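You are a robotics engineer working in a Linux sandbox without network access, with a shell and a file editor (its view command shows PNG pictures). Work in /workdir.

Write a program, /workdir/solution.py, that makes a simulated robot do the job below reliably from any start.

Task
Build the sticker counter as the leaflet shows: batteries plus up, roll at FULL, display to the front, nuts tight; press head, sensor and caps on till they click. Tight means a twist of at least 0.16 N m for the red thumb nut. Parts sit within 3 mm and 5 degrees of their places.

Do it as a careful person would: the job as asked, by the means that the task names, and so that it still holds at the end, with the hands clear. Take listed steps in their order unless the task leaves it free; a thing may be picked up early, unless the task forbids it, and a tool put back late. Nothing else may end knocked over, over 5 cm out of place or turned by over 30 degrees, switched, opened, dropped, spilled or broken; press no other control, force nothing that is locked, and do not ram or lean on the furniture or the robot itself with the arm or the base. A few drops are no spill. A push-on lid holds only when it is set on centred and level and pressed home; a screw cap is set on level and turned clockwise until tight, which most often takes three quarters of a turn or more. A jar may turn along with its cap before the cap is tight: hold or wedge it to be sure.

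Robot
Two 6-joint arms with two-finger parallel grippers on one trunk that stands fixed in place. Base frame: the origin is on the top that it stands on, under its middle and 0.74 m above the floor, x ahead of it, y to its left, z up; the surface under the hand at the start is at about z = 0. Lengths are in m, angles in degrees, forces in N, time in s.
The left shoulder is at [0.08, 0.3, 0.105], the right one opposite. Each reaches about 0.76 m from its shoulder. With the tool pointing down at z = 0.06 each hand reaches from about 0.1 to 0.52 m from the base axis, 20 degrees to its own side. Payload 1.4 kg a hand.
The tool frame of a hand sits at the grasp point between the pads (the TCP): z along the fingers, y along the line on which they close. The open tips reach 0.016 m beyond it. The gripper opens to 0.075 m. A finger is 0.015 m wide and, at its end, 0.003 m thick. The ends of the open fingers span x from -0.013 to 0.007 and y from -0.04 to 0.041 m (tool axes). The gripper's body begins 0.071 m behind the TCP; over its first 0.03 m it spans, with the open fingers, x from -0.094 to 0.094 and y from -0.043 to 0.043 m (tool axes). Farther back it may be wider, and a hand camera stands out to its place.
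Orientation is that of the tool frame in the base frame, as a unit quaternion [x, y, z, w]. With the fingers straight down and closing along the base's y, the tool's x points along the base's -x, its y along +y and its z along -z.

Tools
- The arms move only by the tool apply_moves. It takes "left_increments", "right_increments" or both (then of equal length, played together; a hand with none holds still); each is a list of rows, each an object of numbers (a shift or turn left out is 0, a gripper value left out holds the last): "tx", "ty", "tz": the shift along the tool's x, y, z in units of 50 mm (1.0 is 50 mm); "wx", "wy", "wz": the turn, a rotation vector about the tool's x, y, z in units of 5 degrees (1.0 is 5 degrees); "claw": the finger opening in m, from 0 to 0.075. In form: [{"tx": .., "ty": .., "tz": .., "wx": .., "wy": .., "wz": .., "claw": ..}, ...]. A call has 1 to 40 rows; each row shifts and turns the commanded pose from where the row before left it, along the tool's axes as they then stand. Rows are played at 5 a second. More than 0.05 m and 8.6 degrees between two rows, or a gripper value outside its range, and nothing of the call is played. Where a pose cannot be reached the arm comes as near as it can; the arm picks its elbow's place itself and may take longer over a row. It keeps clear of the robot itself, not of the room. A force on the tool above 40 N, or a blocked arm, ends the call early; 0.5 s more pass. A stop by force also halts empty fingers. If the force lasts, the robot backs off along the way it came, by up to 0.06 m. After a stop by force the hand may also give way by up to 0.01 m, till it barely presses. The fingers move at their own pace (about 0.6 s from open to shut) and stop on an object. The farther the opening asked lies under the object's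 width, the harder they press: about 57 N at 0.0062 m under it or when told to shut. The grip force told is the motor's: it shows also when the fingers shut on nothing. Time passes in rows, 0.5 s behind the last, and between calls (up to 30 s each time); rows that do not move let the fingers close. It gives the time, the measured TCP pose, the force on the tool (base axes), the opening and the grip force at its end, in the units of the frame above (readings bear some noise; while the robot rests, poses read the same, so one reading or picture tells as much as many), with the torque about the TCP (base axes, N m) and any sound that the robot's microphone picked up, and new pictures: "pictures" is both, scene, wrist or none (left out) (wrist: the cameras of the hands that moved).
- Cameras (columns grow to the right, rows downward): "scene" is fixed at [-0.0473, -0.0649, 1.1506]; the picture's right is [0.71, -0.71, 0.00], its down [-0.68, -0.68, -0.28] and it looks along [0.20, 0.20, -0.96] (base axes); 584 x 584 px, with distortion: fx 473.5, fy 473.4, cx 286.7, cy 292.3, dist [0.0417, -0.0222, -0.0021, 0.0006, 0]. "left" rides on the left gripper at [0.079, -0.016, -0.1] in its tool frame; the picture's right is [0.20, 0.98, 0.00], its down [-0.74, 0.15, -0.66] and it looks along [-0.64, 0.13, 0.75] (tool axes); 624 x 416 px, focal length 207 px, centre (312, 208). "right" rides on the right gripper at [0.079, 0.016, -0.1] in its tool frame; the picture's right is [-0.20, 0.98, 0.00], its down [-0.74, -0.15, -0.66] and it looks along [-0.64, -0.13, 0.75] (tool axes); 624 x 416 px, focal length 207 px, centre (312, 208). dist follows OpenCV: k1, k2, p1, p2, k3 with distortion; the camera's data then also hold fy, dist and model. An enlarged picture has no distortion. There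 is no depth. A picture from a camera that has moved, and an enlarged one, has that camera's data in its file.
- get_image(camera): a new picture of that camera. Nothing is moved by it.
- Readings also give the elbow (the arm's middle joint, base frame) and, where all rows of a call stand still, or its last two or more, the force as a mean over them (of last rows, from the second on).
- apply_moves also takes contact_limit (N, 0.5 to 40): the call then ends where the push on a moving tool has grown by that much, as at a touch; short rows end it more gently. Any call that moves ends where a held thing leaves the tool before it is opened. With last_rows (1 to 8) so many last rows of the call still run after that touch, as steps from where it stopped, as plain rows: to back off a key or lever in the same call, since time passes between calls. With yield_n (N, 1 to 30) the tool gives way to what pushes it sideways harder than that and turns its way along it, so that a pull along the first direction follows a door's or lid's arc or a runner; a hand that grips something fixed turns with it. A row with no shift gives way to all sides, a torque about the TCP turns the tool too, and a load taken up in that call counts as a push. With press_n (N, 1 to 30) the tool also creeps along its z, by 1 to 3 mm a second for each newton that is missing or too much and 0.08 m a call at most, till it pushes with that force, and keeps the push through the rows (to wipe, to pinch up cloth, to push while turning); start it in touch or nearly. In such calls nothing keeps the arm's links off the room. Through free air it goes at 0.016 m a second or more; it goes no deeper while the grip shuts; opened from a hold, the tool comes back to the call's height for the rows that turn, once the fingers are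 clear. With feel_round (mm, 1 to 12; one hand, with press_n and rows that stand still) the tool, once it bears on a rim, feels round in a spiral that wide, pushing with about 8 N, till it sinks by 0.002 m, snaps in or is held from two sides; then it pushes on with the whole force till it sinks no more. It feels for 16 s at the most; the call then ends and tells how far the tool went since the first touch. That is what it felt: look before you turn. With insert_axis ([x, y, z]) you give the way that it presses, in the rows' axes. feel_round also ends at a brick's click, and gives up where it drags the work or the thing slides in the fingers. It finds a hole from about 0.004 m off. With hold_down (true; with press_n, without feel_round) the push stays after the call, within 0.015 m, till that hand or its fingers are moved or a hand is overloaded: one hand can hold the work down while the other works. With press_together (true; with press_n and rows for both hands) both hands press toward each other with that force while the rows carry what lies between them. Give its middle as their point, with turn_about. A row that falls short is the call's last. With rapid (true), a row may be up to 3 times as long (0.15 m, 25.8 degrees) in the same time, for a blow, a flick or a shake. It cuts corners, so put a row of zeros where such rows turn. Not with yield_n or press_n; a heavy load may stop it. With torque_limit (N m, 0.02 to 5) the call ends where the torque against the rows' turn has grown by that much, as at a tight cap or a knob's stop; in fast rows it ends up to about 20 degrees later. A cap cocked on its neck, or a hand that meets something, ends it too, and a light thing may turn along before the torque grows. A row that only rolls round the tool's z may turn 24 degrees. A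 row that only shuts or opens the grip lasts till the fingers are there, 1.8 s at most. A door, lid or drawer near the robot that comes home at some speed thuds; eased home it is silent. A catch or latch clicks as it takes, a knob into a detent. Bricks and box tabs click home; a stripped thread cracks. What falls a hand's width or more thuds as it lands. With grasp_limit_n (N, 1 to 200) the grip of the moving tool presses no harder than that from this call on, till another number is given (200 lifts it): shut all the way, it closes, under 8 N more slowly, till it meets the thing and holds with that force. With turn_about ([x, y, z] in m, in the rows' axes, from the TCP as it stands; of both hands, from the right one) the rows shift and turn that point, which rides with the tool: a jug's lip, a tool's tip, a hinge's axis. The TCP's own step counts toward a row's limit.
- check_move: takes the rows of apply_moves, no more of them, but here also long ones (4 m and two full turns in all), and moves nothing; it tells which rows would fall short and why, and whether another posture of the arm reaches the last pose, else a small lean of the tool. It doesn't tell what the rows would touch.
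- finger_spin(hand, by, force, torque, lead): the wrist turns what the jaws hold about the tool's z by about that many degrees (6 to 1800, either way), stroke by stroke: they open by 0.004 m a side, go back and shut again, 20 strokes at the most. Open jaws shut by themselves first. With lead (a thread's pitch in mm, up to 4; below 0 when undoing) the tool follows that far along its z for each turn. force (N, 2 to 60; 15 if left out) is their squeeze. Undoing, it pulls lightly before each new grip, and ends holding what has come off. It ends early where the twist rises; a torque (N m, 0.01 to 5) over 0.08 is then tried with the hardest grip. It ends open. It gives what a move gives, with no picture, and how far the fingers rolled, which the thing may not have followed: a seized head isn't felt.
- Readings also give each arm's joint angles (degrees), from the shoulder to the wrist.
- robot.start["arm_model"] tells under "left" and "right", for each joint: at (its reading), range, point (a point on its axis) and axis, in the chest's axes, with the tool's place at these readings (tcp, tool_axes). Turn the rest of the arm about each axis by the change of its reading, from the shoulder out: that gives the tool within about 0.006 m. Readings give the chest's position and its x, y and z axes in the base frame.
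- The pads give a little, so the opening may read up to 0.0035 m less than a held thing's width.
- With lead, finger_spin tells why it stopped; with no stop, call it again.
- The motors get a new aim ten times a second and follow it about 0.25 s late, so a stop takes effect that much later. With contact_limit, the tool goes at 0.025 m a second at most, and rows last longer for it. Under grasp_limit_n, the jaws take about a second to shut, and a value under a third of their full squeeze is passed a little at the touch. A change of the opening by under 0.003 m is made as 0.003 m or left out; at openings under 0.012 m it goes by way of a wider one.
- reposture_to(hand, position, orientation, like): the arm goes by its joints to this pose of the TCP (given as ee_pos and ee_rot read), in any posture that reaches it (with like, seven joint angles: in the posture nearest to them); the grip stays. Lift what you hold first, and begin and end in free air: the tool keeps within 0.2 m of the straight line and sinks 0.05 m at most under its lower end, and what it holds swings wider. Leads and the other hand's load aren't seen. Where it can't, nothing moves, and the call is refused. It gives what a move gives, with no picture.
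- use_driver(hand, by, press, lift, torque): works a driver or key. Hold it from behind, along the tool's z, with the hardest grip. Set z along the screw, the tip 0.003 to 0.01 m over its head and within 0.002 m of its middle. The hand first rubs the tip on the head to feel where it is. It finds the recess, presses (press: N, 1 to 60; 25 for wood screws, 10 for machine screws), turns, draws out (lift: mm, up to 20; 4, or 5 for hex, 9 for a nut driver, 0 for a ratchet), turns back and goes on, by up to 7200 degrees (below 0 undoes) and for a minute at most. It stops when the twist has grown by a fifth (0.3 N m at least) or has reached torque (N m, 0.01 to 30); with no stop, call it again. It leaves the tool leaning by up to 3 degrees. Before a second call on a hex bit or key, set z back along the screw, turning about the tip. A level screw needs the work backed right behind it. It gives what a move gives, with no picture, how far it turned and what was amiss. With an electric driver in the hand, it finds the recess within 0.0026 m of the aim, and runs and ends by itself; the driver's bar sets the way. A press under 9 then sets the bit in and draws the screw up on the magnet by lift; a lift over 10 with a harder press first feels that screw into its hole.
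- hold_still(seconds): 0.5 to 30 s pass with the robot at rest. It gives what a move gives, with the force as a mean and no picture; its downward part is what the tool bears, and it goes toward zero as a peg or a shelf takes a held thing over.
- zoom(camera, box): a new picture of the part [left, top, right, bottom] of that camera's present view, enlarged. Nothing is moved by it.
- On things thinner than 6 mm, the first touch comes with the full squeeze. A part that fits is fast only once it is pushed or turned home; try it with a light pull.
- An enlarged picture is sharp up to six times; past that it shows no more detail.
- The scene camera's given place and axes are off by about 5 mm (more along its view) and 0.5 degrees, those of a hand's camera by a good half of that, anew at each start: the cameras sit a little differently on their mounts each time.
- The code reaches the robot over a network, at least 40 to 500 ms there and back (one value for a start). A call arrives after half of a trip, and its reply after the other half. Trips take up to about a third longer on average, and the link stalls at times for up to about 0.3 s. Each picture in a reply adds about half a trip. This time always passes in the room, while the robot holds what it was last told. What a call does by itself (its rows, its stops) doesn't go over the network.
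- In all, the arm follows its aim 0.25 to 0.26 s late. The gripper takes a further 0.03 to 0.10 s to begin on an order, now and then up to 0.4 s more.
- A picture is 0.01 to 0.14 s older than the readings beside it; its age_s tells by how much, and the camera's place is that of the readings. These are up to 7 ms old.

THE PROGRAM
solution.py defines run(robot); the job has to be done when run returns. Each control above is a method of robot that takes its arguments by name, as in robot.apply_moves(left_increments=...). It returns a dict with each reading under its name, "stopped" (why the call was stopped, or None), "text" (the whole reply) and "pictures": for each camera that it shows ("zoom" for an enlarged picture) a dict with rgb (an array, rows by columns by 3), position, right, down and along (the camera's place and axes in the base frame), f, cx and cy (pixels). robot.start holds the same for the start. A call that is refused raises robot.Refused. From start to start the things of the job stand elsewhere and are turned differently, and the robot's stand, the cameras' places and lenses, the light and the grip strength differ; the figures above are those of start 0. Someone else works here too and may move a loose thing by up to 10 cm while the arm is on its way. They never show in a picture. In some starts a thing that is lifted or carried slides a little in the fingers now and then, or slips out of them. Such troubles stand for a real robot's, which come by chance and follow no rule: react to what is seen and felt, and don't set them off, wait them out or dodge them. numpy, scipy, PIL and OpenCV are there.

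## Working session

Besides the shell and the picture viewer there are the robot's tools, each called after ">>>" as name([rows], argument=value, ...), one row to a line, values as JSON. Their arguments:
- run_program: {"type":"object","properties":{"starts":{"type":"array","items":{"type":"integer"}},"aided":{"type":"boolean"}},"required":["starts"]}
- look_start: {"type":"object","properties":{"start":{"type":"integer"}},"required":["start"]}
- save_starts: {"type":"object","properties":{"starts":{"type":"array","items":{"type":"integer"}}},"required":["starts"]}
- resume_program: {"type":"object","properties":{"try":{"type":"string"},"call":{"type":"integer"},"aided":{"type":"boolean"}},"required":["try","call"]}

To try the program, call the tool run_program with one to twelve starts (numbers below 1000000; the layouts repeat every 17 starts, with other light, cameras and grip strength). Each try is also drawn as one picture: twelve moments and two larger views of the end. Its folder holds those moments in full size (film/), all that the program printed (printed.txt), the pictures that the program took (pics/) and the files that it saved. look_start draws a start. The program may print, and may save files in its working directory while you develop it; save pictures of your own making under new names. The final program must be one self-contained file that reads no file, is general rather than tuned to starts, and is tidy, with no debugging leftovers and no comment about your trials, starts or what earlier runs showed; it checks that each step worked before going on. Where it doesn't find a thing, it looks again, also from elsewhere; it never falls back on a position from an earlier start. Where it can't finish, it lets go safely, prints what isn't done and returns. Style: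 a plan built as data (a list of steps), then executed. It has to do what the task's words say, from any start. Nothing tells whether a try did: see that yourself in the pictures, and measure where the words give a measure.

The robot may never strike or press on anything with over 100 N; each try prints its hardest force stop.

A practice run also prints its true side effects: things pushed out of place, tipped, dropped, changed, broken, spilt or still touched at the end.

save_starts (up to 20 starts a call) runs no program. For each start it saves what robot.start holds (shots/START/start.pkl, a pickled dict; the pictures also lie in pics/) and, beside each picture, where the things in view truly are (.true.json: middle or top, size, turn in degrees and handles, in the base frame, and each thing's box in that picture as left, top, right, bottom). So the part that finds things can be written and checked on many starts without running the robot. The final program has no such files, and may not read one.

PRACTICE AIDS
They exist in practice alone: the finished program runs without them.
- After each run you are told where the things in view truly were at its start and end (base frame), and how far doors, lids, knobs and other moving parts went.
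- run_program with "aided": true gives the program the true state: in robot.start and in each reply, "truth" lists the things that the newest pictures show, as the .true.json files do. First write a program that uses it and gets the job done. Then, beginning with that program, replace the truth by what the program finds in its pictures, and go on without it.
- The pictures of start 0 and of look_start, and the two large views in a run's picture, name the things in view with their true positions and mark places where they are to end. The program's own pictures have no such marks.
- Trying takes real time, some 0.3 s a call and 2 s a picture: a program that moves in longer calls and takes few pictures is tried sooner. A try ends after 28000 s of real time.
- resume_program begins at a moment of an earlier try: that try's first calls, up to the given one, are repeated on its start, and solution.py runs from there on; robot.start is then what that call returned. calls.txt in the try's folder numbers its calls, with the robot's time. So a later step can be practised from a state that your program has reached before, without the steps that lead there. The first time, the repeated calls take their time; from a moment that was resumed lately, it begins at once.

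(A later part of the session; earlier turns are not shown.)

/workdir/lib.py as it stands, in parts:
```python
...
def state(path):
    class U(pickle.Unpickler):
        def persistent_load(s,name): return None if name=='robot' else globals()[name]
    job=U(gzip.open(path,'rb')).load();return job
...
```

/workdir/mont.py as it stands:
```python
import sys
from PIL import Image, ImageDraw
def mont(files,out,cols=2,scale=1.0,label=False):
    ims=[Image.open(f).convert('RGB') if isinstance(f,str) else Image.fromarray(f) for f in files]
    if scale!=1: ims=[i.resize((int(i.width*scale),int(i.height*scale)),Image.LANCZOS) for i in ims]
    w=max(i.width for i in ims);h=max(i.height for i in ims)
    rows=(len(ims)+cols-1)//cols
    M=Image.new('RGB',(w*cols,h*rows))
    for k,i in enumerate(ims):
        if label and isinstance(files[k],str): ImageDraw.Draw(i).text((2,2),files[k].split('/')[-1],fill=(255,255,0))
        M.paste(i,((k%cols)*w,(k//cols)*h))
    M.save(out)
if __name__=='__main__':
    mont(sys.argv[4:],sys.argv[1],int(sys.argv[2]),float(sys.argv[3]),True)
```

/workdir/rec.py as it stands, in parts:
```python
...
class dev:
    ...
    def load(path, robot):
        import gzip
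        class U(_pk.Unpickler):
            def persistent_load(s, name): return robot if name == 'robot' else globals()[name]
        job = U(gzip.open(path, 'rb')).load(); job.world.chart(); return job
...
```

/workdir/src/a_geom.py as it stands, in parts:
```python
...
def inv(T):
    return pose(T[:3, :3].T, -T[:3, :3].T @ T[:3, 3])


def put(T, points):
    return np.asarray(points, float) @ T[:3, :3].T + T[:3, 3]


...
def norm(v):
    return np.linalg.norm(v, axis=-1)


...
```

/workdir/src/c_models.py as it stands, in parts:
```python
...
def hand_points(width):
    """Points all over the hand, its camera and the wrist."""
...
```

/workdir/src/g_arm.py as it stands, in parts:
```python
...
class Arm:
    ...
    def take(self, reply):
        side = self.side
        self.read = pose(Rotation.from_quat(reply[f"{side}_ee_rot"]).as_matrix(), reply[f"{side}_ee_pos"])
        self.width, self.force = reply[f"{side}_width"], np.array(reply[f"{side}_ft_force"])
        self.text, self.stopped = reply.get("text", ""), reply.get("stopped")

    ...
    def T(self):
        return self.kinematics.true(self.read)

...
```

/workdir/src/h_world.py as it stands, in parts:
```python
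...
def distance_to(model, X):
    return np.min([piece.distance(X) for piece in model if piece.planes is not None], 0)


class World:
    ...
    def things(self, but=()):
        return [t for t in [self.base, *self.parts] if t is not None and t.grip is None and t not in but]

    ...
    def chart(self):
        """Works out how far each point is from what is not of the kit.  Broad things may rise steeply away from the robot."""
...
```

>>> run_program(starts=[2,3,6])

```text
start 2: the program ran to its end; ended at 467 s after 189 calls; force stops 0; side effects: sc sensor is still touched; picture: runs/012_start2/film.png
truly, at the start (base frame, m): sticker counter base middle [0.292, 0.076, 0.05], turned 0.0 degrees; brass thrust bush middle [0.099, 0.407, 0.006], turned -25.0 degrees; orange reel platter middle [0.251, 0.306, 0.018], turned 40.0 degrees; clear top flange middle [0.245, -0.338, 0.008], turned -138.0 degrees; brass thrust bush middle [0.2, 0.44, 0.006], turned 45.0 degrees; orange reel platter middle [0.376, 0.234, 0.018], turned -92.0 degrees; clear top flange middle [0.433, -0.098, 0.008], turned -179.0 degrees; full sticker roll middle [0.487, 0.432, 0.017], turned 20.0 degrees; empty card core middle [0.288, 0.468, 0.017], turned -153.0 degrees; white guide roller middle [0.563, -0.156, 0.018], turned -7.0 degrees; white guide roller middle [0.465, -0.274, 0.018], turned -41.0 degrees; white guide roller middle [0.502, -0.158, 0.018], turned -69.0 degrees; green battery middle [0.347, -0.133, 0.025], turned 88.0 degrees; green battery middle [0.488, -0.217, 0.025], turned -151.0 degrees; red thumb nut middle [0.387, 0.374, 0.007], turned 7.0 degrees; red thumb nut middle [0.484, 0.189, 0.007], turned 45.0 degrees
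truly, at the end (base frame, m): sticker counter base middle [0.292, 0.076, 0.05], turned 0.0 degrees; brass thrust bush middle [0.099, 0.407, 0.006], turned -25.0 degrees; orange reel platter middle [0.251, 0.306, 0.018], turned 40.0 degrees; clear top flange middle [0.245, -0.338, 0.008], turned -138.0 degrees; brass thrust bush middle [0.2, 0.44, 0.006], turned 45.0 degrees; orange reel platter middle [0.376, 0.234, 0.018], turned -92.0 degrees; clear top flange middle [0.433, -0.098, 0.008], turned -179.0 degrees; full sticker roll middle [0.487, 0.432, 0.017], turned 20.0 degrees; empty card core middle [0.288, 0.468, 0.017], turned -153.0 degrees; white guide roller middle [0.563, -0.156, 0.018], turned -7.0 degrees; white guide roller middle [0.502, -0.158, 0.018], turned -69.0 degrees; green battery middle [0.305, 0.117, 0.045], turned -152.0 degrees; red thumb nut middle [0.387, 0.374, 0.007], turned 7.0 degrees; red thumb nut middle [0.484, 0.189, 0.007], turned 45.0 degrees; black pin cap middle [0.231, -0.043, 0.006], turned 127.0 degrees; black pin cap middle [0.506, -0.102, 0.006], turned 71.0 degrees
CRASH tep.seat) * MM + HOVER)
  File "solution.py", line 1218, in plan_carry
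    raise Setback(f"no hand can bring the {part.kind} to its place")
<run_path>.Setback: no hand can bring the bush to its place

start 3: the program ran to its end; ended at 215 s after 116 calls; force stops 0; side effects: none; picture: runs/012_start3/film.png
truly, at the start (base frame, m): sticker counter base middle [0.335, 0.12, 0.05], turned -90.0 degrees; brass thrust bush middle [0.157, 0.252, 0.006], turned -165.0 degrees; orange reel platter middle [0.277, 0.502, 0.018], turned 143.0 degrees; clear top flange middle [0.192, -0.297, 0.008], turned 90.0 degrees; brass thrust bush middle [0.18, 0.439, 0.006], turned 34.0 degrees; orange reel platter middle [0.461, 0.341, 0.018], turned 179.0 degrees; clear top flange middle [0.47, -0.085, 0.008], turned -102.0 degrees; full sticker roll middle [0.4, 0.432, 0.017], turned 180.0 degrees; empty card core middle [0.338, 0.364, 0.017], turned -18.0 degrees; white guide roller middle [0.333, -0.114, 0.018], turned 69.0 degrees; white guide roller middle [0.129, -0.001, 0.018], turned -159.0 degrees; white guide roller middle [0.371, -0.285, 0.018], turned -37.0 degrees; green battery middle [0.376, -0.109, 0.025], turned 146.0 degrees; green battery middle [0.583, -0.138, 0.025], turned -105.0 degrees; red thumb nut middle [0.495, 0.23, 0.007], turned 171.0 degrees; red thumb nut middle [0.486, 0.097, 0.007], turned -100.0 degrees
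truly, at the end (base frame, m): sticker counter base middle [0.335, 0.12, 0.05], turned -90.0 degrees; brass thrust bush middle [0.157, 0.252, 0.006], turned -165.0 degrees; orange reel platter middle [0.277, 0.502, 0.018], turned 143.0 degrees; clear top flange middle [0.192, -0.297, 0.008], turned 90.0 degrees; orange reel platter middle [0.461, 0.341, 0.018], turned 179.0 degrees; clear top flange middle [0.47, -0.085, 0.008], turned -102.0 degrees; full sticker roll middle [0.4, 0.432, 0.017], turned 180.0 degrees; empty card core middle [0.338, 0.364, 0.017], turned -18.0 degrees; white guide roller middle [0.333, -0.114, 0.018], turned 69.0 degrees; white guide roller middle [0.129, -0.001, 0.018], turned -159.0 degrees; white guide roller middle [0.371, -0.285, 0.018], turned -37.0 degrees; green battery middle [0.378, 0.132, 0.045], turned 176.0 degrees; green battery middle [0.377, 0.108, 0.045], turned -60.0 degrees; red thumb nut middle [0.495, 0.23, 0.007], turned 171.0 degrees; red thumb nut middle [0.486, 0.097, 0.007], turned -100.0 degrees; black pin cap middle [0.536, -0.163, 0.006], turned 64.0 degrees
CRASH ^^^^^^^^^^^^^^^^^^^^^^^^^^^^^^^^^^
  File "solution.py", line 1292, in travel
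    raise Setback(f"the {mover.side} arm was stopped on its way")
<run_path>.Setback: the left arm was stopped on its way

start 6: the program ran to its end; ended at 404 s after 163 calls; force stops 0; side effects: sc head is still touched; picture: runs/012_start6/film.png
truly, at the start (base frame, m): sticker counter base middle [0.337, 0.123, 0.05], turned -90.0 degrees; brass thrust bush middle [0.487, 0.301, 0.006], turned 46.0 degrees; orange reel platter middle [0.23, 0.366, 0.018], turned 61.0 degrees; clear top flange middle [0.181, -0.319, 0.008], turned -107.0 degrees; brass thrust bush middle [0.094, 0.446, 0.006], turned 62.0 degrees; orange reel platter middle [0.392, 0.378, 0.018], turned -161.0 degrees; clear top flange middle [0.402, -0.105, 0.008], turned -123.0 degrees; full sticker roll middle [0.311, 0.514, 0.017], turned -102.0 degrees; empty card core middle [0.216, 0.162, 0.017], turned -93.0 degrees; white guide roller middle [0.241, -0.125, 0.018], turned -146.0 degrees; white guide roller middle [0.388, -0.238, 0.018], turned -8.0 degrees; green battery middle [0.189, -0.148, 0.025], turned -64.0 degrees; green battery middle [0.491, 0.107, 0.025], turned 119.0 degrees; red thumb nut middle [0.447, 0.229, 0.007], turned -106.0 degrees; red thumb nut middle [0.457, 0.167, 0.007], turned -25.0 degrees; black pin cap middle [0.307, -0.379, 0.006], turned 22.0 degrees
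truly, at the end (base frame, m): sticker counter base middle [0.338, 0.123, 0.05], turned -90.0 degrees; brass thrust bush middle [0.487, 0.301, 0.006], turned 46.0 degrees; orange reel platter middle [0.23, 0.366, 0.018], turned 61.0 degrees; clear top flange middle [0.181, -0.319, 0.008], turned -107.0 degrees; brass thrust bush middle [0.094, 0.446, 0.006], turned 62.0 degrees; orange reel platter middle [0.392, 0.378, 0.018], turned -161.0 degrees; clear top flange middle [0.402, -0.105, 0.008], turned -123.0 degrees; full sticker roll middle [0.311, 0.514, 0.017], turned -102.0 degrees; empty card core middle [0.216, 0.162, 0.017], turned -93.0 degrees; white guide roller middle [0.172, 0.093, 0.018], turned -46.0 degrees; white guide roller middle [0.241, -0.125, 0.018], turned -146.0 degrees; white guide roller middle [0.388, -0.238, 0.018], turned -8.0 degrees; red thumb nut middle [0.447, 0.229, 0.007], turned -106.0 degrees; red thumb nut middle [0.457, 0.167, 0.007], turned -25.0 degrees; black pin cap middle [0.307, -0.379, 0.006], turned 22.0 degrees; black pin cap middle [0.15, -0.005, 0.006], turned 128.0 degrees
CRASH  self.insert(step, carry)
           ~~~~~~~~~~~^^^^^^^^^^^^^
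  File "solution.py", line 1574, in insert
    raise Setback(f"the {part.kind} did not go in")
<run_path>.Setback: the head did not go in
```

```bash
cd /workdir; cat > n.sh <<'E'
#!/bin/bash
# n.sh RUN FROM_PATTERN: notes, without the routine lines
sed -n "/${2:-state}/,\$p" runs/$1/notes.txt | grep -v "found\|route\|display\|^ \|^Trace\|^$" | sed "s/{'contact_limit': \(.\)}/cl\1/; s/np.float64//g; s/  */ /g; s/\[ /[/g" | cut -c1-${W:-210}
E
chmod +x n.sh; ./n.sh 012_start2
```

```text
[53] state 0 cpu 47 mem 257
[53] BATTERY 1
[53] direct right 4.5 [15. 0. 60.]
[55] hover 0.88 sup 0.71 [0.4 1.6 0.6] [-0.4 -0.3 0. ]
[59] settled 2 [0.1 -0. -0.4] bias [1. 1.5 0.8]
[60] gripped 13.1 moved [1.9 0.3 -0.1] F [-0.1 -0.5 -0.6]
[64] in hand sup 0.78 n 244 [0.2 0.1 -0.1 -0.6 0. 0.4] [7.8 7.8 7.8 7.8 3.6 7.8 5.2 7.8 3.5]
[64] base sup 0.75 n 735 [0.4 0.1 -0.1 -1.4 1.6 2.6]
[71] settled 5 [-0.3 -0.3 -0.6] bias [-0.9 0.9 0.2]
[71] over 48.7 [0.3 0.4] tilt [-0. -0.] F [-0.7 -1.4 -1.3] bias [-0.9 0.9 0.2] w 13.1
[72] right cl5 stopped in row 3 (right hand): the force on the tool changed by as much as was asked; the commanded pose now lies on the row's line, as far along as the tool got F [-0.6 -2.3 -2. ] []
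[72] stopped at 48.0 [0.3 -0.2] tilt [0.1 0. ] F [-0.6 -2.3 -2. ] bias [0. 0. 0.9] w 13.1
[74] in hand sup 0.76 n 245 [0. -0. -0. 0. 0. -0.] [7.6 7.6 7.6 7.6 3.3 7.6 5.1 7.6 3.5]
[74] base sup 0.75 n 757 [0.4 0.2 -0.3 -0.1 0.6 2.7]
[74] second look [-1.3 0.7 47.9]
[75] rubbed to 46.5 [0.6 0.2] tilt [-0.1 -0.2] F [-0.6 -2.2 -0.3] bias [-0.2 -0.2 -0.2] w 13.1
[76] right cl5 stopped in row 3 (right hand): the force on the tool changed by as much as was asked; the commanded pose now lies on the row's line, as far along as the tool got F [-1.8 -1.4 -1. ] []
[76] stopped at 47.8 [0.6 0.1] tilt [0. 0.1] F [-1.8 -1.4 -1. ] bias [0. 0. 0.4] w 13.1
[77] rubbed to 46.3 [0. 0.2] tilt [-0.1 -0.1] F [-1.4 -2.1 1.7] bias [0.7 0.1 -0.7] w 13.1
[78] right cl5 stopped in row 3 (right hand): the force on the tool changed by as much as was asked; the commanded pose now lies on the row's line, as far along as the tool got F [-1.1 -1.8 -1. ] []
[78] stopped at 47.1 [0.3 -0.3] tilt [0. 0.1] F [-1.1 -1.8 -1. ] bias [0. 0. 0.4] w 13.1
[79] rubbed to 46.3 [0.6 -0.2] tilt [-0.1 -0.2] F [-1. -2.5 2.1] bias [-0.2 0.2 -1.4] w 13.1
[80] right cl5 stopped in row 3 (right hand): the force on the tool changed by as much as was asked; the commanded pose now lies on the row's line, as far along as the tool got F [-2.1 -2.2 -1.2] []
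[80] stopped at 47.6 [0.4 0.3] tilt [-0.3 -0.5] F [-2.1 -2.2 -1.2] bias [0. 0. 0.5] w 13.1
[81] rubbed to 46.2 [0.7 0.1] tilt [0. -0.1] F [-1.2 -2.1 2. ] bias [-0.6 -0.1 -0.5] w 13.1
[82] right {'press_n': 10, 'insert_axis': [0.31097738861258717, 0.002650885439737108, 0.9504136134221147], 'feel_round': 9} stopped in row 3 (right hand): it sank and bears again, or is held from two sides; the
[82] felt to 21.1 [2.2 -1.2] tilt [2.2 -0.6] F [-0.8 1.3 3.3] bias [0. 0. -1.4] w 13.1
[83] right cl5 stopped in row 3 (right hand): the force on the tool changed by as much as was asked; the commanded pose now lies on the row's line, as far along as the tool got F [-1.3 -2.4 -0.6] []
[83] stopped at 21.1 [1.4 -0.6] tilt [2.1 -0.8] F [-1.3 -2.4 -0.6] bias [0. 0. 0.3] w 13.1
[86] state 1 cpu 50 mem 259
[86] BATTERY 2
[86] direct right 4.8 [20. 15. 15.]
[88] hover 0.98 sup 0.75 [0.3 2.3 -0.9] [-0.2 -0.1 -0. ]
[93] settled 3 [-0.4 0. -0.4] bias [0.4 0.9 -0.3]
[94] gripped 13.3 moved [0.4 0.5 -0. ] F [-0.2 0. 2.8]
[98] in hand sup 0.67 n 237 [-0.6 -0.3 0.2 -0.4 0.1 0.2] [6.7 6.7 6.1 6.5 4. 6.4 4.1 6.7 3.7]
[98] base sup 0.74 n 562 [0.6 0.1 -0.1 2.7 -0.6 3. ]
[99] settled 0 [0.2 0.1 0.4] bias [0.2 0. 0.3]
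[99] over 47.7 [-0.1 -0.1] tilt [-0.1 -0. ] F [-1.5 -2. -0.2] bias [0.2 0. 0.3] w 13.3
[100] right cl5 stopped in row 16 (right hand): the force on the tool changed by as much as was asked; the commanded pose now lies on the row's line, as far along as the tool got F [-0.9 -0.8 0.4] []
[100] stopped at 20.8 [-0. -0.2] tilt [-0.1 -0. ] F [-0.9 -0.8 0.4] bias [0. 0. -0.2] w 13.1
[103] state 2 cpu 52 mem 259
[103] SENSOR
[103] direct left 0.1 [0. 416.6 269.2]
[106] hover 0.81 sup 0.67 [1.9 1.8 -2.3] [-0.5 -0.1 2.3]
[111] settled 3 [0. 0.1 -1. ] bias [-0.2 1.8 -0.5]
[112] gripped 21.4 moved [0.9 0.4 0.8] F [-0.7 0.7 0.7]
[116] in hand sup 0.64 n 378 [-0.2 -0.6 0.4 0.8 -0.1 -1.3] [6.2 6.4 6.2 4.8 3.9 6.4 3.5 6.2 4.1]
[116] base sup 0.69 n 612 [-0.7 0.1 0.3 -1.2 -1.4 0.9]
[123] settled 5 [-0.1 0.1 0.2] bias [-0.6 -0.9 0.8]
[123] over 31.8 [0.2 0.2] tilt [-0. -0.3] F [-0.1 0.7 -1.5] bias [-0.6 -0.9 0.8] w 21.4
[124] left cl5 stopped in row 4 (left hand): the force on the tool changed by as much as was asked; the commanded pose now lies on the row's line, as far along as the tool got F [-0.1 0.4 0.1] []
[124] stopped at 30.2 [1.1 -0.6] tilt [-0.3 -0.1] F [-0.1 0.4 0.1] bias [0. 0. -0.] w 21.4
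[126] in hand sup 0.63 n 377 [0. 0. -0. 0. -0. 0.] [6.1 5. 6. 5. 3.8 6.3 6. 6. 4.3]
[126] base sup 0.71 n 590 [-0.7 0.1 0.2 -1.8 -1.8 0.9]
[126] second look [1.7 -0.1 30.1]
[127] rubbed to 29.9 [1.6 -0.3] tilt [-0.5 -0.3] F [0.7 -2.2 6.2] bias [-0.3 -0.1 -2.2] w 21.4
[128] left cl5 stopped in row 3 (left hand): the force on the tool changed by as much as was asked; the commanded pose now lies on the row's line, as far along as the tool got F [-1.1 1.5 -0.2] []
[128] stopped at 30.3 [1.1 0.3] tilt [-0.4 -0.2] F [-1.1 1.5 -0.2] bias [0. 0. 0.1] w 21.4
[129] rubbed to 29.4 [1.2 -0.1] tilt [-0.5 -0.5] F [-0.2 -0.8 5.5] bias [0. 0.7 -1.5] w 21.4
[130] left cl5 stopped in row 3 (left hand): the force on the tool changed by as much as was asked; the commanded pose now lies on the row's line, as far along as the tool got F [0.2 -0.6 0.2] []
[130] stopped at 29.2 [0.7 -0.1] tilt [-0.3 -0.2] F [0.2 -0.6 0.2] bias [0. 0. -0.1] w 21.4
[131] rubbed to 25.8 [-0.3 -1. ] tilt [-0.2 -0.3] F [1.2 -1. -0.2] bias [0.9 1. 0.8] w 21.4
[132] left cl5 stopped in row 5 (left hand): the force on the tool changed by as much as was asked; the commanded pose now lies on the row's line, as far along as the tool got F [0.3 -0.1 0.6] []
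[132] stopped at 21.4 [-0.7 -1.2] tilt [-0.3 -0.2] F [0.3 -0.1 0.6] bias [0. 0. -0.3] w 21.4
[133] left {'press_n': 28, 'insert_axis': [-0.008666158835403557, -0.0011038531177827136, 0.999961838871531]} None F [0. -5.1 28.8] ['heard: snap']
[133] pressed to 15.9 [-1.4 0.6] tilt [-0.5 -0. ] F [0. -5.1 28.8] bias [0. 0. -12.5] w 21.4
[139] state 3 cpu 54 mem 259
[139] HEAD
[139] direct right 4.1 [20. -62.4 89.5]
[142] hover 0.43 sup 0.42 [2.8 0.9 -3.8] [0.3 -0.1 0.1]
[147] settled 3 [-0.1 0.3 -0.5] bias [-0.9 0.2 -0.9]
[148] gripped 54.5 moved [0.3 0.1 -0.3] F [-0.3 0. 3.6]
[152] in hand sup 0.79 n 271 [0.3 0.2 0.3 -0.8 -0. -2.9] [4.9 7.9 4.9 7.9 7.9 7.9 4.9 4.9 4.6]
[152] base sup 0.73 n 482 [0.5 0.4 -0.2 -1.8 0.5 2.4]
[159] settled 5 [0.3 0.2 -1. ] bias [-0.5 -0.2 0.4]
[159] over 75.4 [-0.3 -0.7] tilt [-0. 0.6] F [0.4 -0.9 -1.9] bias [-0.5 -0.2 0.4] w 54.5
[160] right cl5 stopped in row 22 (right hand): the force on the tool changed by as much as was asked; the commanded pose now lies on the row's line, as far along as the tool got F [0.9 1.9 1.8] []
[160] stopped at 37.0 [1.9 0.8] tilt [-0.2 0.5] F [0.9 1.9 1.8] bias [0. 0. -0.8] w 54.5
[162] in hand sup 0.75 n 269 [-0. 0. 0. 0.1 0.1 -0.1] [7.4 7.4 7.4 7.5 3.7 7.4 7.5 7.4 4.7]
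[162] base sup 0.77 n 385 [0.4 0.4 -0.3 -1.6 1. 2.9]
[162] second look [1.6 0.2 36.6]
[163] rubbed to 35.8 [2. 0.7] tilt [-0.4 0.2] F [-1.2 -1.5 0.9] bias [0. 0.4 -2.2] w 54.5
[164] right cl5 stopped in row 3 (right hand): the force on the tool changed by as much as was asked; the commanded pose now lies on the row's line, as far along as the tool got F [-1.2 -1.7 -2.1] []
[164] stopped at 35.2 [1.9 0.8] tilt [-0.5 0.3] F [-1.2 -1.7 -2.1] bias [0. 0. 0.9] w 54.5
[165] rubbed to 33.3 [2.5 0.6] tilt [-0.4 0.2] F [-1.7 -1.6 -3.8] bias [-0.7 0.3 0.3] w 54.5
[166] right cl5 stopped in row 4 (right hand): the force on the tool changed by as much as was asked; the commanded pose now lies on the row's line, as far along as the tool got F [1.2 0.9 0.9] []
[166] stopped at 30.3 [1.7 1.2] tilt [-0.5 0.1] F [1.2 0.9 0.9] bias [0. 0. -0.4] w 54.5
[167] rubbed to 29.4 [2. 1.] tilt [-0.4 0.2] F [-2.1 -1.6 -0.7] bias [-0.4 0.1 -2. ] w 54.5
[168] right cl5 stopped in row 2 (right hand): the force on the tool changed by as much as was asked; the commanded pose now lies on the row's line, as far along as the tool got F [0. 0.6 1.1] []
[168] stopped at 29.6 [1.8 1.1] tilt [-0.4 0.2] F [0. 0.6 1.1] bias [0. 0. -0.5] w 54.5
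[169] rubbed to 28.9 [1.3 1.2] tilt [-0.4 -0.1] F [-1.8 -0.7 0.8] bias [0.6 0.2 -2.3] w 54.5
[170] right {'press_n': 10, 'insert_axis': [0.3821141232971578, 0.023718193901625398, 0.9238107187378208], 'feel_round': 9} None F [-1.4 3.9 7.1] ['the right tool went since the first touch: [0.0019, -0.0013, -
[170] felt to 26.7 [4.3 -0.6] tilt [1.6 -1.6] F [-1.4 3.9 7.1] bias [0. 0. -3.1] w 54.5
[171] right cl5 stopped in row 4 (right hand): the force on the tool changed by as much as was asked; the commanded pose now lies on the row's line, as far along as the tool got F [-1.4 -0.1 -0.2] []
[171] stopped at 27.4 [2.9 1. ] tilt [1.6 -2.2] F [-1.4 -0.1 -0.2] bias [0. 0. 0.1] w 54.5
[172] rubbed to 27.5 [2.5 1.1] tilt [1.6 -2.4] F [-1.5 -0.5 6. ] bias [0.4 0. -2.5] w 54.5
[173] right cl5 stopped in row 3 (right hand): the force on the tool changed by as much as was asked; the commanded pose now lies on the row's line, as far along as the tool got F [0.6 1.4 1.1] []
[173] stopped at 28.4 [2.3 1.4] tilt [1.5 -2.3] F [0.6 1.4 1.1] bias [0. 0. -0.5] w 54.5
[174] rubbed to 28.3 [2.9 1. ] tilt [1.4 -2.4] F [-2.5 -0.6 2.9] bias [-0.5 0.5 -2.9] w 54.5
[175] right {'press_n': 10, 'insert_axis': [0.4218820326135959, -0.007378778530261572, 0.9066207057999622], 'feel_round': 9} None F [1.6 4.7 8.9] ['the right tool went since the first touch: [-0.001, -0.0005, -
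[175] felt to 27.0 [-0.4 3.8] tilt [0.5 -7.4] F [1.6 4.7 8.9] bias [0. 0. -3.9] w 54.5
[176] right cl5 stopped in row 3 (right hand): the force on the tool changed by as much as was asked; the commanded pose now lies on the row's line, as far along as the tool got F [-0.1 -0.1 0.3] []
[176] stopped at 28.3 [0.8 6.8] tilt [0.2 -8.3] F [-0.1 -0.1 0.3] bias [0. 0. -0.1] w 54.5
[177] rubbed to 28.4 [1.8 6.5] tilt [-0.1 -8.3] F [-0.7 -1.2 3.8] bias [-0.7 0.4 -2.7] w 54.5
[178] right cl5 stopped in row 2 (right hand): the force on the tool changed by as much as was asked; the commanded pose now lies on the row's line, as far along as the tool got F [-0.6 -1.1 -1.8] []
[178] stopped at 29.0 [2.1 6.5] tilt [-0.1 -8.1] F [-0.6 -1.1 -1.8] bias [0. 0. 0.8] w 54.5
[179] rubbed to 28.9 [2.3 6.1] tilt [-0.2 -8. ] F [-1.1 -2.1 1.4] bias [-0.1 0.3 -1.6] w 54.5
[180] right {'press_n': 10, 'insert_axis': [0.5124429313844642, 0.02111408142243968, 0.8584616692897729], 'feel_round': 9} None F [2.7 8.1 4.8] ['the right tool went since the first touch: [0.0009, -0.0003, -0.
[180] felt to 26.6 [2.3 8.4] tilt [0.5 -13.8] F [2.7 8.1 4.8] bias [0. 0. -2.1] w 54.5
[181] right cl5 stopped in row 4 (right hand): the force on the tool changed by as much as was asked; the commanded pose now lies on the row's line, as far along as the tool got F [-1. 1.2 0.1] []
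[181] stopped at 28.0 [2.8 12.3] tilt [0.2 -14.9] F [-1. 1.2 0.1] bias [0. 0. -0.] w 54.5
[182] rubbed to 27.9 [3.1 12.5] tilt [0. -15.1] F [-1.5 -0.7 3.9] bias [-0.2 0. -2.4] w 54.5
[183] right {'press_n': 28, 'insert_axis': [0.6137826141228071, 0.017877467458862747, 0.789272639053091]} None F [-4.5 -9.3 24.5] ['heard: snap']
[183] pressed to 10.7 [0.1 16.7] tilt [0.7 -16.9] F [-4.5 -9.3 24.5] bias [0. 0. -10.7] w 54.5
[189] state 4 cpu 56 mem 260
[189] BUSH 1
[189] direct left inf [0. -180. -45.]
[189] chosen left inf [0. -180. -45.] [206.1 99.3 20. ]
[189] Traceback (most recent call last):
<run_path>.Setback: no hand can bring the bush to its place
```

```bash
cd /workdir; sed -i 's/| cut -c1/| grep -v "force on the tool changed\\|settled\\|state " | sed "s,.insert_axis.: [^]]*],,; s,\\[[0-9. ]\\{30\\,\\}\\]$,," | cut -c1/' n.sh; ./n.sh 012_start3; ./n.sh 012_start6 | cut -c1-170
```

```text
[53] BATTERY 1
[53] direct left 5.2 [20. -60. -30.]
[56] hover 0.98 sup 0.72 [-1.2 -2.3 4. ] [-0.8 0.3 0. ]
[65] gripped 13.4 moved [0.7 -1.1 3.6] F [-1.6 0.7 -1.4]
[69] in hand sup 0.41 n 229 [-0.2 0.6 0.1 -2.8 0. -2.2] 
[69] base sup 0.75 n 646 [-0.2 -0.3 0.2 0.4 0.1 0.6]
[71] over 48.3 [-0.3 -0.6] tilt [0.1 0.2] F [-0.3 0. -0.8] bias [1. -0.1 -0.2] w 13.4
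[72] stopped at 18.4 [0. -0.1] tilt [-0.1 0.2] F [-1.7 1. -0.5] bias [0. 0. 0.2] w 13.4
[75] BATTERY 2
[75] direct right 11.6 [35. 45. 75.]
[75] chosen right 6.9 [35. 45. 75.] [190. 100. 0.]
[78] hover 0.97 sup 0.74 [1.5 4.1 0.7] [0.3 -0.1 -0. ]
[83] gripped 13.1 moved [-0.1 0.5 -0.9] F [1.3 0. 0.8]
[87] in hand sup 0.82 n 259 [0.1 -0.7 -0.1 0.5 0.2 0.2] 
[89] down at [190.5 98.6 3.5]
[91] direct left 1.4 [0. -75. -60.]
[94] hover 0.98 sup 0.71 [-0.6 -3.9 3.5] [-0.5 0.4 0. ]
[99] gripped 13.1 moved [0.6 -1.4 -0.4] F [0.4 -0.3 0. ]
[103] in hand sup 0.76 n 327 [0.2 -0.7 -0. -0.1 -0.2 -1. ] 
[103] base sup 0.69 n 469 [-0.2 -0.2 -0.2 -0.1 -0.2 1. ]
[104] over 48.4 [0.3 -0.5] tilt [-0.3 0.1] F [-0.6 -0.5 -1.5] bias [0.3 0. -0.2] w 13.1
[105] stopped at 21.3 [0.4 -0.5] tilt [-0.3 0.1] F [-0.6 -0.7 0.9] bias [0. 0. -0.4] w 13.1
[108] SENSOR
[108] direct left 0.8 [5. 21.3 -90. ]
[110] hover 0.82 sup 0.64 [-1.8 -2.9 3.2] [-0.8 -0.2 -0.2]
[114] gripped 25.3 moved [1.4 -1.5 0.6] F [-0.1 1.9 -0.4]
[116] left {} stopped in row 20 (left hand): the held thing left the tool; the commanded pose is now the measured one F [0.8 -0.1 1. ] []
[116] Traceback (most recent call last):
<run_path>.Setback: the left arm was stopped on its way
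[46] BATTERY 1
[46] direct left 3.2 [15. 0. -45.]
[48] hover 0.98 sup 0.72 [-0.1 0.3 0.4] [-0.1 -0.2 -0. ]
[52] gripped 13.2 moved [1.8 -0.2 1.5] F [-0.1 -0.7 1.5]
[56] in hand sup 0.82 n 251 [-0.4 -0.2 0.1 -0.3 -0. 0.1] 
[56] base sup 0.77 n 727 [-0.2 -0.2 -0.1 1. -0.2 0.1]
[58] over 48.0 [-0.6 -0.2] tilt [0.2 0.2] F [-0.6 0.1 -0.9] bias [0.5 -0.9 0.1] w 13.2
[59] stopped at 20.7 [0.3 0.4] tilt [0.4 0.3] F [-0.6 -0.6 0.8] bias [0. 0. -0.3] w 13.2
[62] BATTERY 2
[62] direct left 2.8 [0. 45. -90.]
[64] hover 0.97 sup 0.74 [-0.8 -0.2 4.4] [-0.5 -0. 0. ]
[71] gripped 13 moved [1.2 0.5 0.3] F [-0.3 1.2 1.5]
[75] in hand sup 0.81 n 299 [0.1 0.3 -0. 0.5 -0.1 -1.3] 
[75] base sup 0.73 n 433 [0.2 0.1 0.3 -1.5 0.8 0.5]
[76] over 47.9 [-0.1 -0.1] tilt [0. 0.1] F [0.3 0. 0.5] bias [0.1 -0. 0.1] w 13.0
[77] stopped at 21.5 [0.4 -0.1] tilt [0. -0.1] F [-1.5 0. -0.3] bias [0. 0. 0.1] w 13.0
[80] SENSOR
[80] direct left 1.0 [0. 234.1 -0.1]
[82] hover 0.86 sup 0.76 [0.3 -0.6 -0.8] [0.4 0. -2.9]
[90] gripped 21.5 moved [-5.2 2.8 -1.1] F [0.6 -0.1 8.1]
[94] in hand sup 0.70 n 372 [0.1 -0.2 0.2 -0.7 0.3 0.4] 
[94] base sup 0.71 n 590 [-0.2 -0.2 -0.1 1.2 -0.6 0.6]
[97] over 32.3 [-0. 0.6] tilt [0.2 -0.4] F [-0.9 0.2 -0.6] bias [0.1 -1.4 0.1] w 21.3
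[98] stopped at 19.8 [0.8 0.7] tilt [0.1 -0.3] F [1.1 0.2 0.1] bias [0. 0. -0.] w 21.3
[99] left {'press_n': 28, } None F [2.9 -1.5 27.9] ['heard: snap']
[99] pressed to 15.2 [-0.1 -1.5] tilt [0.1 -0. ] F [2.9 -1.5 27.9] bias [0. 0. -12.1] w 21.3
[103] HEAD
[103] direct left 13.2 [35. -82.3 -90.2]
[103] chosen left 8.6 [35. -82.3 60. ] [150. 520. 0.]
[105] hover 0.71 sup 0.64 [0.4 1.3 -0.5] [0.1 -0.1 -1.8]
[112] gripped 30.5 moved [-0.4 -0.9 0.3] F [0.2 1.3 -0.4]
[116] in hand sup 0.77 n 284 [0.3 -0.5 0.8 -3.7 -0.3 1. ] 
[118] down at [155.1 521.3 0.2]
[120] direct left 0.9 [5. 58.8 -90.2]
[122] hover 0.85 sup 0.75 [-0.3 0.6 1.3] [0.5 0.1 -0.6]
[128] gripped 30.5 moved [0.2 -0. -0.3] F [-0.2 0.9 0.7]
[132] in hand sup 0.81 n 276 [-0.9 -0.3 -0.3 -0.2 -0.1 0.3] 
[132] base sup 0.71 n 486 [-0.1 -0.1 -0.2 0.3 -0.4 0.5]
[138] over 74.0 [-0. 0.] tilt [0.2 -0.1] F [0.4 -0.9 0.9] bias [-0.6 -0.4 0.9] w 30.5
[139] stopped at 36.6 [-0.3 0.5] tilt [0.2 -0.3] F [2.8 -1.2 2. ] bias [0. 0. -0.9] w 30.5
[141] in hand sup 0.81 n 233 [0. 0. 0.1 -0.2 0.1 0.2] 
[141] base sup 0.75 n 406 [-0. 0. -0.1 0.2 -0.3 0.6]
[141] second look [0. 0.6 36.2]
[142] rubbed to 36.0 [-0.1 0.3] tilt [0. -0.3] F [-0.4 -0.8 1.7] bias [0.3 0. -2.7] w 30.5
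[143] stopped at 34.5 [-0.3 0.3] tilt [0. -0.3] F [-1.2 0.8 -4.4] bias [0. 0. 1.9] w 30.5
[144] rubbed to 32.9 [-0.2 0.4] tilt [0.3 -0.2] F [2.2 -1.1 2. ] bias [-0.2 0.3 0.9] w 30.5
[145] stopped at 29.8 [0.3 0.1] tilt [0.1 -0.4] F [-0.7 1.3 -0.9] bias [0. 0. 0.4] w 30.5
[146] rubbed to 28.9 [-1.1 0.9] tilt [0.4 -0.5] F [0.7 -0.6 5. ] bias [-0.7 -1. -1.3] w 30.5
[147] stopped at 29.0 [-1.4 1. ] tilt [0.4 -0.7] F [-0.8 1.3 0.3] bias [0. 0. -0.1] w 30.5
[148] rubbed to 28.2 [-0.4 0.3] tilt [0. -0.3] F [1.3 -0.5 7.1] bias [0.3 0.6 -1.7] w 30.5
[149] left {'press_n': 10, , 'feel_round': 9} None F [-0.4 2.3 10.5] ['the left tool went since the first touch: [0.0019, -0.0017, -0.0006]']
[149] felt to 27.6 [1.6 -0. ] tilt [1.9 1.9] F [-0.4 2.3 10.5] bias [0. 0. -4.6] w 30.5
[150] stopped at 28.2 [0.3 -0. ] tilt [2.3 1.7] F [-1.6 2.1 1.3] bias [0. 0. -0.6] w 30.5
[151] rubbed to 28.5 [-0.6 0.3] tilt [2.4 1.6] F [0.4 0. 6.4] bias [-0.2 -0.7 -3.4] w 30.5
[152] stopped at 28.8 [-0.8 0.4] tilt [2.3 1.6] F [-1.6 1.3 0. ] bias [0. 0. 0.] w 30.5
[153] rubbed to 29.0 [-1.2 0.5] tilt [2.7 1.5] F [0.7 -1.1 7.6] bias [-0.1 0. -2.7] w 30.5
[154] left {'press_n': 10, , 'feel_round': 9} None F [-8.9 4.8 4.8] ['the left tool went since the first touch: [0.0016, 0.0012, -0.0009]']
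[154] felt to 27.9 [-2.6 -0.4] tilt [4.5 4.3] F [-8.9 4.8 4.8] bias [0. 0. -2.1] w 30.5
[155] stopped at 29.0 [-4.2 -0.9] tilt [4.9 4.2] F [-2.9 1.6 0.7] bias [0. 0. -0.3] w 30.5
[156] rubbed to 28.9 [-4.4 -0.5] tilt [4.9 3.9] F [-0.3 -1.2 8.2] bias [-0.1 -0.2 -2.7] w 30.5
[157] stopped at 29.4 [-4.4 -0.7] tilt [5. 3.8] F [-3.3 0.7 0.5] bias [0. 0. -0.2] w 30.5
[158] rubbed to 29.4 [-4.7 -0.4] tilt [5. 3.7] F [0.3 -2.8 8.9] bias [-0.2 -0.2 -2.7] w 30.5
[159] left {'press_n': 10, , 'feel_round': 9} None F [-6.1 5.7 5.6] ['the left tool went since the first touch: [0.0027, 0.0014, -0.0004]']
[159] felt to 29.2 [-6.2 -1.6] tilt [8.8 7.3] F [-6.1 5.7 5.6] bias [0. 0. -2.4] w 30.7
[160] stopped at 30.7 [-9.5 -2.9] tilt [9.5 7.2] F [-5.2 2.7 -2.2] bias [0. 0. 1.] w 30.7
[161] rubbed to 30.0 [-8.9 -3.5] tilt [10. 6.4] F [-3.9 1.1 3.5] bias [1.3 1. -0.8] w 31.0
[162] left {'press_n': 28, } None F [0.1 -2.6 26.8] []
[162] pressed to 25.3 [-11.3 -3.5] tilt [10.5 5.7] F [0.1 -2.6 26.8] bias [0. 0. -11.7] w 30.7
[163] Traceback (most recent call last):
<run_path>.Setback: the head did not go in
```

```bash
cd /workdir; grep -h "settled" runs/012_start{3,6}/notes.txt | head -24 | paste - - | tr -s ' '; python3 - <<'E'
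from lib import *
for d,a,b in(('runs/012_start6',82,91),('runs/012_start3',56,66)):
  st,log=load(d,False)
  for i in range(a,b):
    n,kw,r=log[i];rows=kw.get('left_increments',[]);print(i+1,len(rows),np.array([sum(x[k] for x in rows)*50 for k in('tx','ty','tz')]),np.array(r['left_ee_pos'])*1000,np.array(r['left_ft_force']),r['left_width'],r['t'],r['stopped'])
E
ls runs/012_start3/*.jpg | tr '\n' ' ' | sed 's,runs/012_start3/,,g'
```

```text
[64] settled 5 [ 0.5 -0.9 1.8] bias [-0. 0.3 1.5]	[71] settled 1 [ 0.4 -0.2 -0.2] bias [ 1. -0.1 -0.2]
[82] settled 2 [-0.1 -0.7 -0.4] bias [-0.6 0.7 0.3]	[98] settled 2 [ 0.2 -0.2 -1.2] bias [-0.4 -1.9 -0.2]
[104] settled 0 [ 0.4 0.1 -0.3] bias [ 0.3 0. -0.2]	[113] settled 1 [ 0.3 -0.2 -1.2] bias [ 0.5 -0.7 0.2]
[51] settled 1 [ 0.4 0.5 -0.6] bias [0.7 0.9 0.8]	[58] settled 1 [ 0. -0.4 0.1] bias [ 0.5 -0.9 0.1]
[70] settled 4 [ 0.4 -0. 0.3] bias [ 0.2 0.7 -0.2]	[76] settled 0 [ 0.1 -0. 0.2] bias [ 0.1 -0. 0.1]
[89] settled 5 [ 0.5 0.2 -1.3] bias [ 1.4 0.1 -2.6]	[97] settled 2 [-0.3 0.2 -0.3] bias [ 0.1 -1.4 0.1]
[111] settled 4 [-0.3 -0.2 0.9] bias [-2.2 0.6 -0.7]	[127] settled 3 [ 0.3 0.4 -0.4] bias [ 0.3 -0.1 -0.1]
[138] settled 5 [0.1 0.2 0.5] bias [-0.6 -0.4 0.9]	
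83 1 [0.04 0.58 1.7 ] [450.9  89.5  84.4] [-0.6  0.7 -1.1] 0.04 163.3 None
84 3 [-1.08  1.07 34.67] [451.3  89.9  51.1] [-0.6  0.   1.3] 0.04 165.4 None
85 1 [-0.12  0.14  0.86] [451.4  89.9  51. ] [-0.8  0.6  1.3] 0.0403 166.3 None
86 1 [-0.17  0.08  0.82] [451.2  89.9  50.6] [ 1.1 -0.4  2.9] 0.04 167.2 None
87 1 [-0.07  0.2   0.69] [450.8  89.5  50.2] [ 1.7 -0.8  6.1] 0.04 168.2 None
88 1 [0.38 0.24 0.58] [450.9  89.6  50.1] [ 0.1 -0.6  4.4] 0.04 169.1 None
89 1 [0.27 0.22 0.55] [450.8  89.5  49.7] [ 1.6 -1.   5.6] 0.04 170.0 None
90 3 [0. 0. 0.] [445.6  92.4  48.7] [ 0.6 -0.1  8.1] 0.0215 171.6 None
91 4 [  1.29  -0.93 -36.97] [451.8  88.9  81.8] [-1.5  0.5 -1.3] 0.0215 173.0 None
57 1 [-3.43 -2.29 -2.39] [ 374.7 -114.2   89. ] [ 2.  -1.8  0. ] 0.032 112.0 None
58 3 [11.38 -2.17 30.39] [ 373.2 -114.3   55.2] [ 2.2 -2.5 -0.6] 0.032 113.9 None
59 1 [-1.25 -0.11  0.42] [ 374.9 -117.4   59.1] [-2.   0.9  0.6] 0.032 114.7 None
60 1 [ 1.81 -0.28  0.53] [ 372.8 -114.9   53.8] [ 1.5 -1.9 -0.3] 0.032 115.5 None
61 1 [-1.15  0.42 -0.07] [ 374.7 -117.    57.8] [-1.6  3.  -2.1] 0.032 116.2 None
62 1 [ 1.33 -0.26  0.28] [ 373.3 -115.1   54. ] [-1.  0.  0.] 0.032 117.0 None
63 1 [-0.83  0.13 -0.14] [ 374.5 -117.2   57.6] [-1.5  2.2 -0.3] 0.032 117.8 None
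64 1 [ 1.37 -0.04  0.2 ] [ 373.3 -115.    53.6] [0.7 0.3 0.6] 0.032 118.6 None
65 3 [0. 0. 0.] [ 374.  -116.1   57.3] [-1.6  0.7 -1.4] 0.0134 120.6 None
66 3 [-12.44   1.82 -32.58] [ 374.7 -115.1   91.1] [-1.4  2.1 -1.2] 0.0134 121.8 None
s0056_001.jpg s0069_002.jpg s0069_003.jpg s0075_004.jpg s0078_005.jpg s0087_006.jpg s0094_007.jpg s0103_008.jpg s0103_009.jpg s0108_010.jpg s0110_011.jpg 
```

View /workdir/runs/012_start3/film.png

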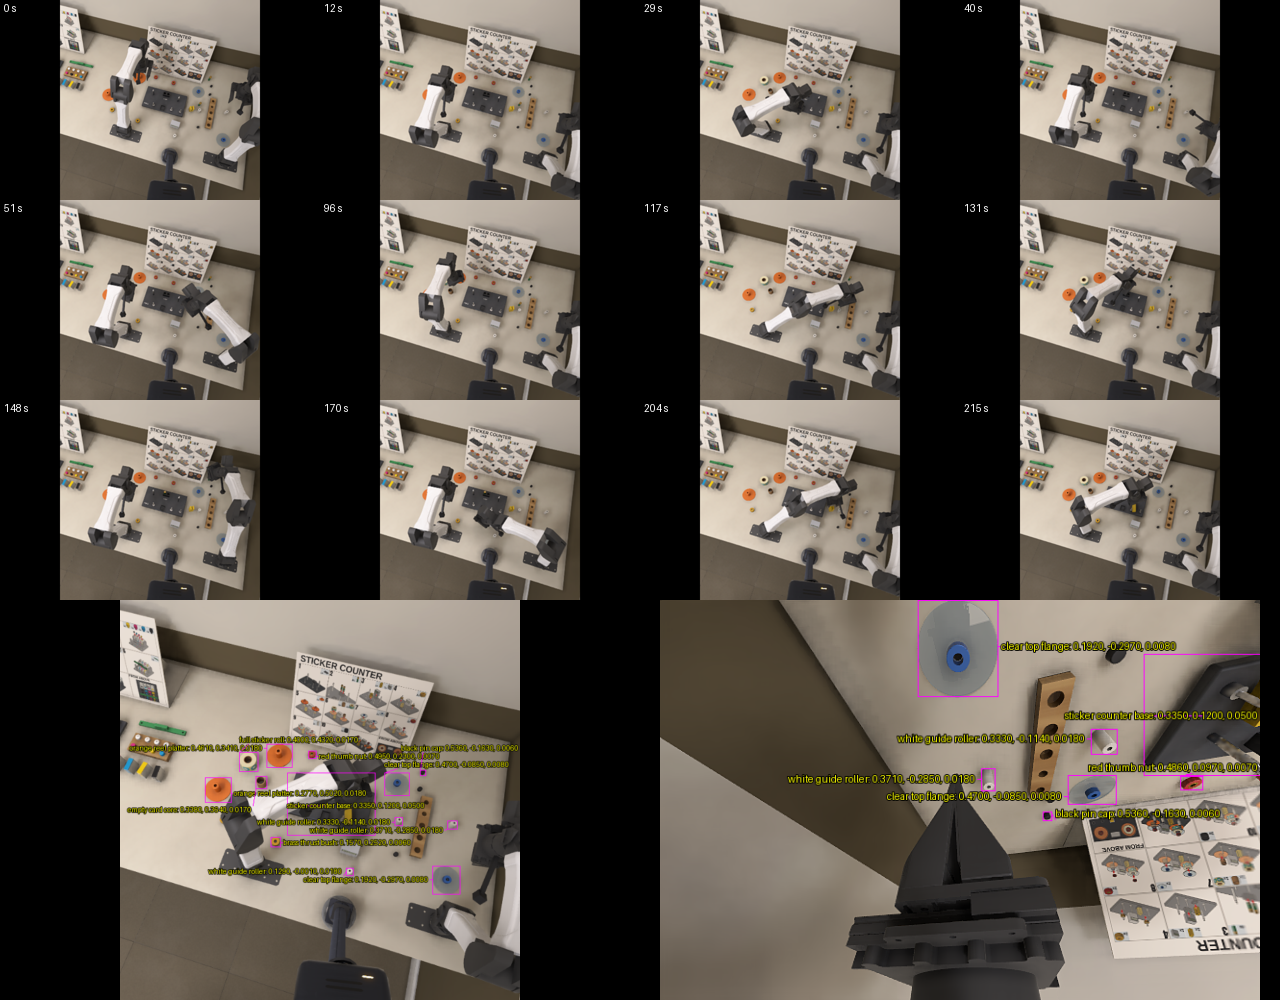

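```bash
cd /workdir; ls runs/012_start6/*.jpg | tr '\n' ' ' | sed 's,runs/012_start6/,,g'; python3 mont.py v/a.png 3 0.75 runs/012_start6/s0082* runs/012_start6/s0094* runs/012_start6/s0103* runs/012_start6/s0141* ; python3 - <<'E'
from lib import *
j=state('runs/012_start6/state02.pkl')
for p in j.world.parts:
    if norm(p.T[:2,3]-[.45,.09])<.15: print(p.kind,p.T[:3,3]*1000)
E
```

```text
s0048_001.jpg s0056_002.jpg s0056_003.jpg s0062_004.jpg s0064_005.jpg s0075_006.jpg s0075_007.jpg s0080_008.jpg s0082_009.jpg s0094_010.jpg s0094_011.jpg s0103_012.jpg s0105_013.jpg s0116_014.jpg s0122_015.jpg s0132_016.jpg s0132_017.jpg s0141_018.jpg s0141_019.jpg head [499.27  22.2    0.  ]
sensor [449.05  85.18   0.  ]
nut [446.75 229.44   0.  ]
nut [456.78 166.77   0.  ]
battery [380.12 136.14  22.  ]
battery [380.08 112.14  22.  ]
```

View /workdir/v/a.png

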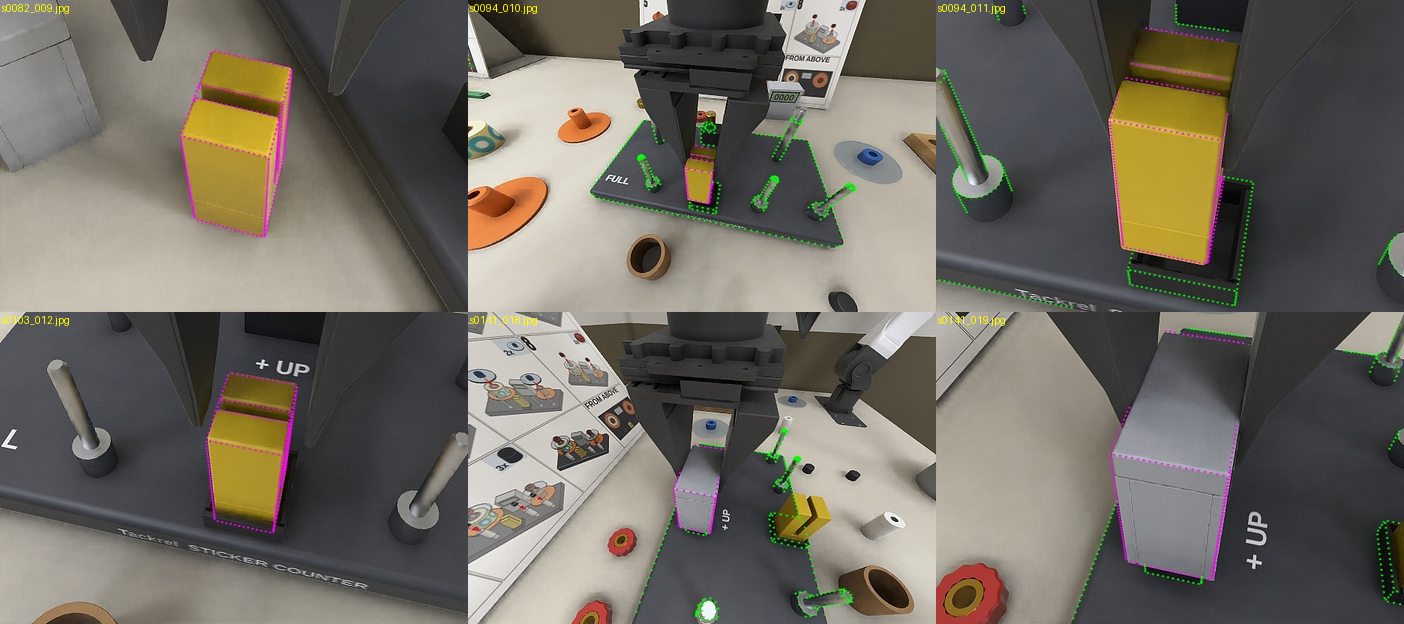

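```bash
cd /workdir; ls runs/012_start6/film; python3 - <<'E'
from lib import *
j=state('runs/012_start6/state02.pkl');j.world.chart();st,log=load('runs/012_start6',False)
a=j.arms[0]
for i in (83,88,89):
    a.take(log[i][2]);X=hand_points(a.width);T=a.T;P=put(T,X)
    print(i+1,T[:3,3]*1000,log[i][2]['left_joint angles'],log[i][2]['left_moment'])
    for t in j.world.things():
        d=distance_to(t.model,put(inv(t.T),P))
        if d.min()<.03: print('  ',t.kind,'%.1f'%(d.min()*1000),X[d.argmin()]*1000,P[d.argmin()]*1000)
E
```

```text
00_0s.png
01_18s.png
02_39s.png
03_57s.png
04_111s.png
05_132s.png
06_159s.png
07_190s.png
08_233s.png
09_290s.png
10_355s.png
11_404s.png
84 [449.32  84.76  49.87] [34.7, 41.4, 0.0, 65.4, 75.0, 92.1, -93.2] [0.01, 0.0, 0.05]
   base 18.1 [-75.79 -49.   -62.  ] [363.6   56.47 111.84]
   head 18.5 [ -7.85  30.61 -19.  ] [468.26  59.51  68.94]
   sensor 8.1 [  6.5 -20.   16. ] [437.81 102.32  33.82]
89 [448.84  84.34  48.47] [34.6, 41.5, 0.0, 65.5, 74.9, 91.7, -93.2] [-0.22, 0.62, 0.05]
   base 17.2 [-75.79 -49.   -62.  ] [363.5   56.07 110.97]
   head 18.0 [ -7.85  30.61 -19.  ] [467.92  59.18  67.51]
   sensor 8.3 [  6.5 -20.   -2. ] [437.29 101.92  50.44]
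90 [443.65  87.17  47.38] [34.6, 41.2, 0.0, 66.2, 75.7, 91.4, -93.6] [-0.28, 0.45, -0.11]
   base 16.0 [-75.79 -39.75 -62.  ] [366.72  53.   111.27]
   sensor -6.3 [-3.99 10.75 11.  ] [449.23  77.34  36.21]
```

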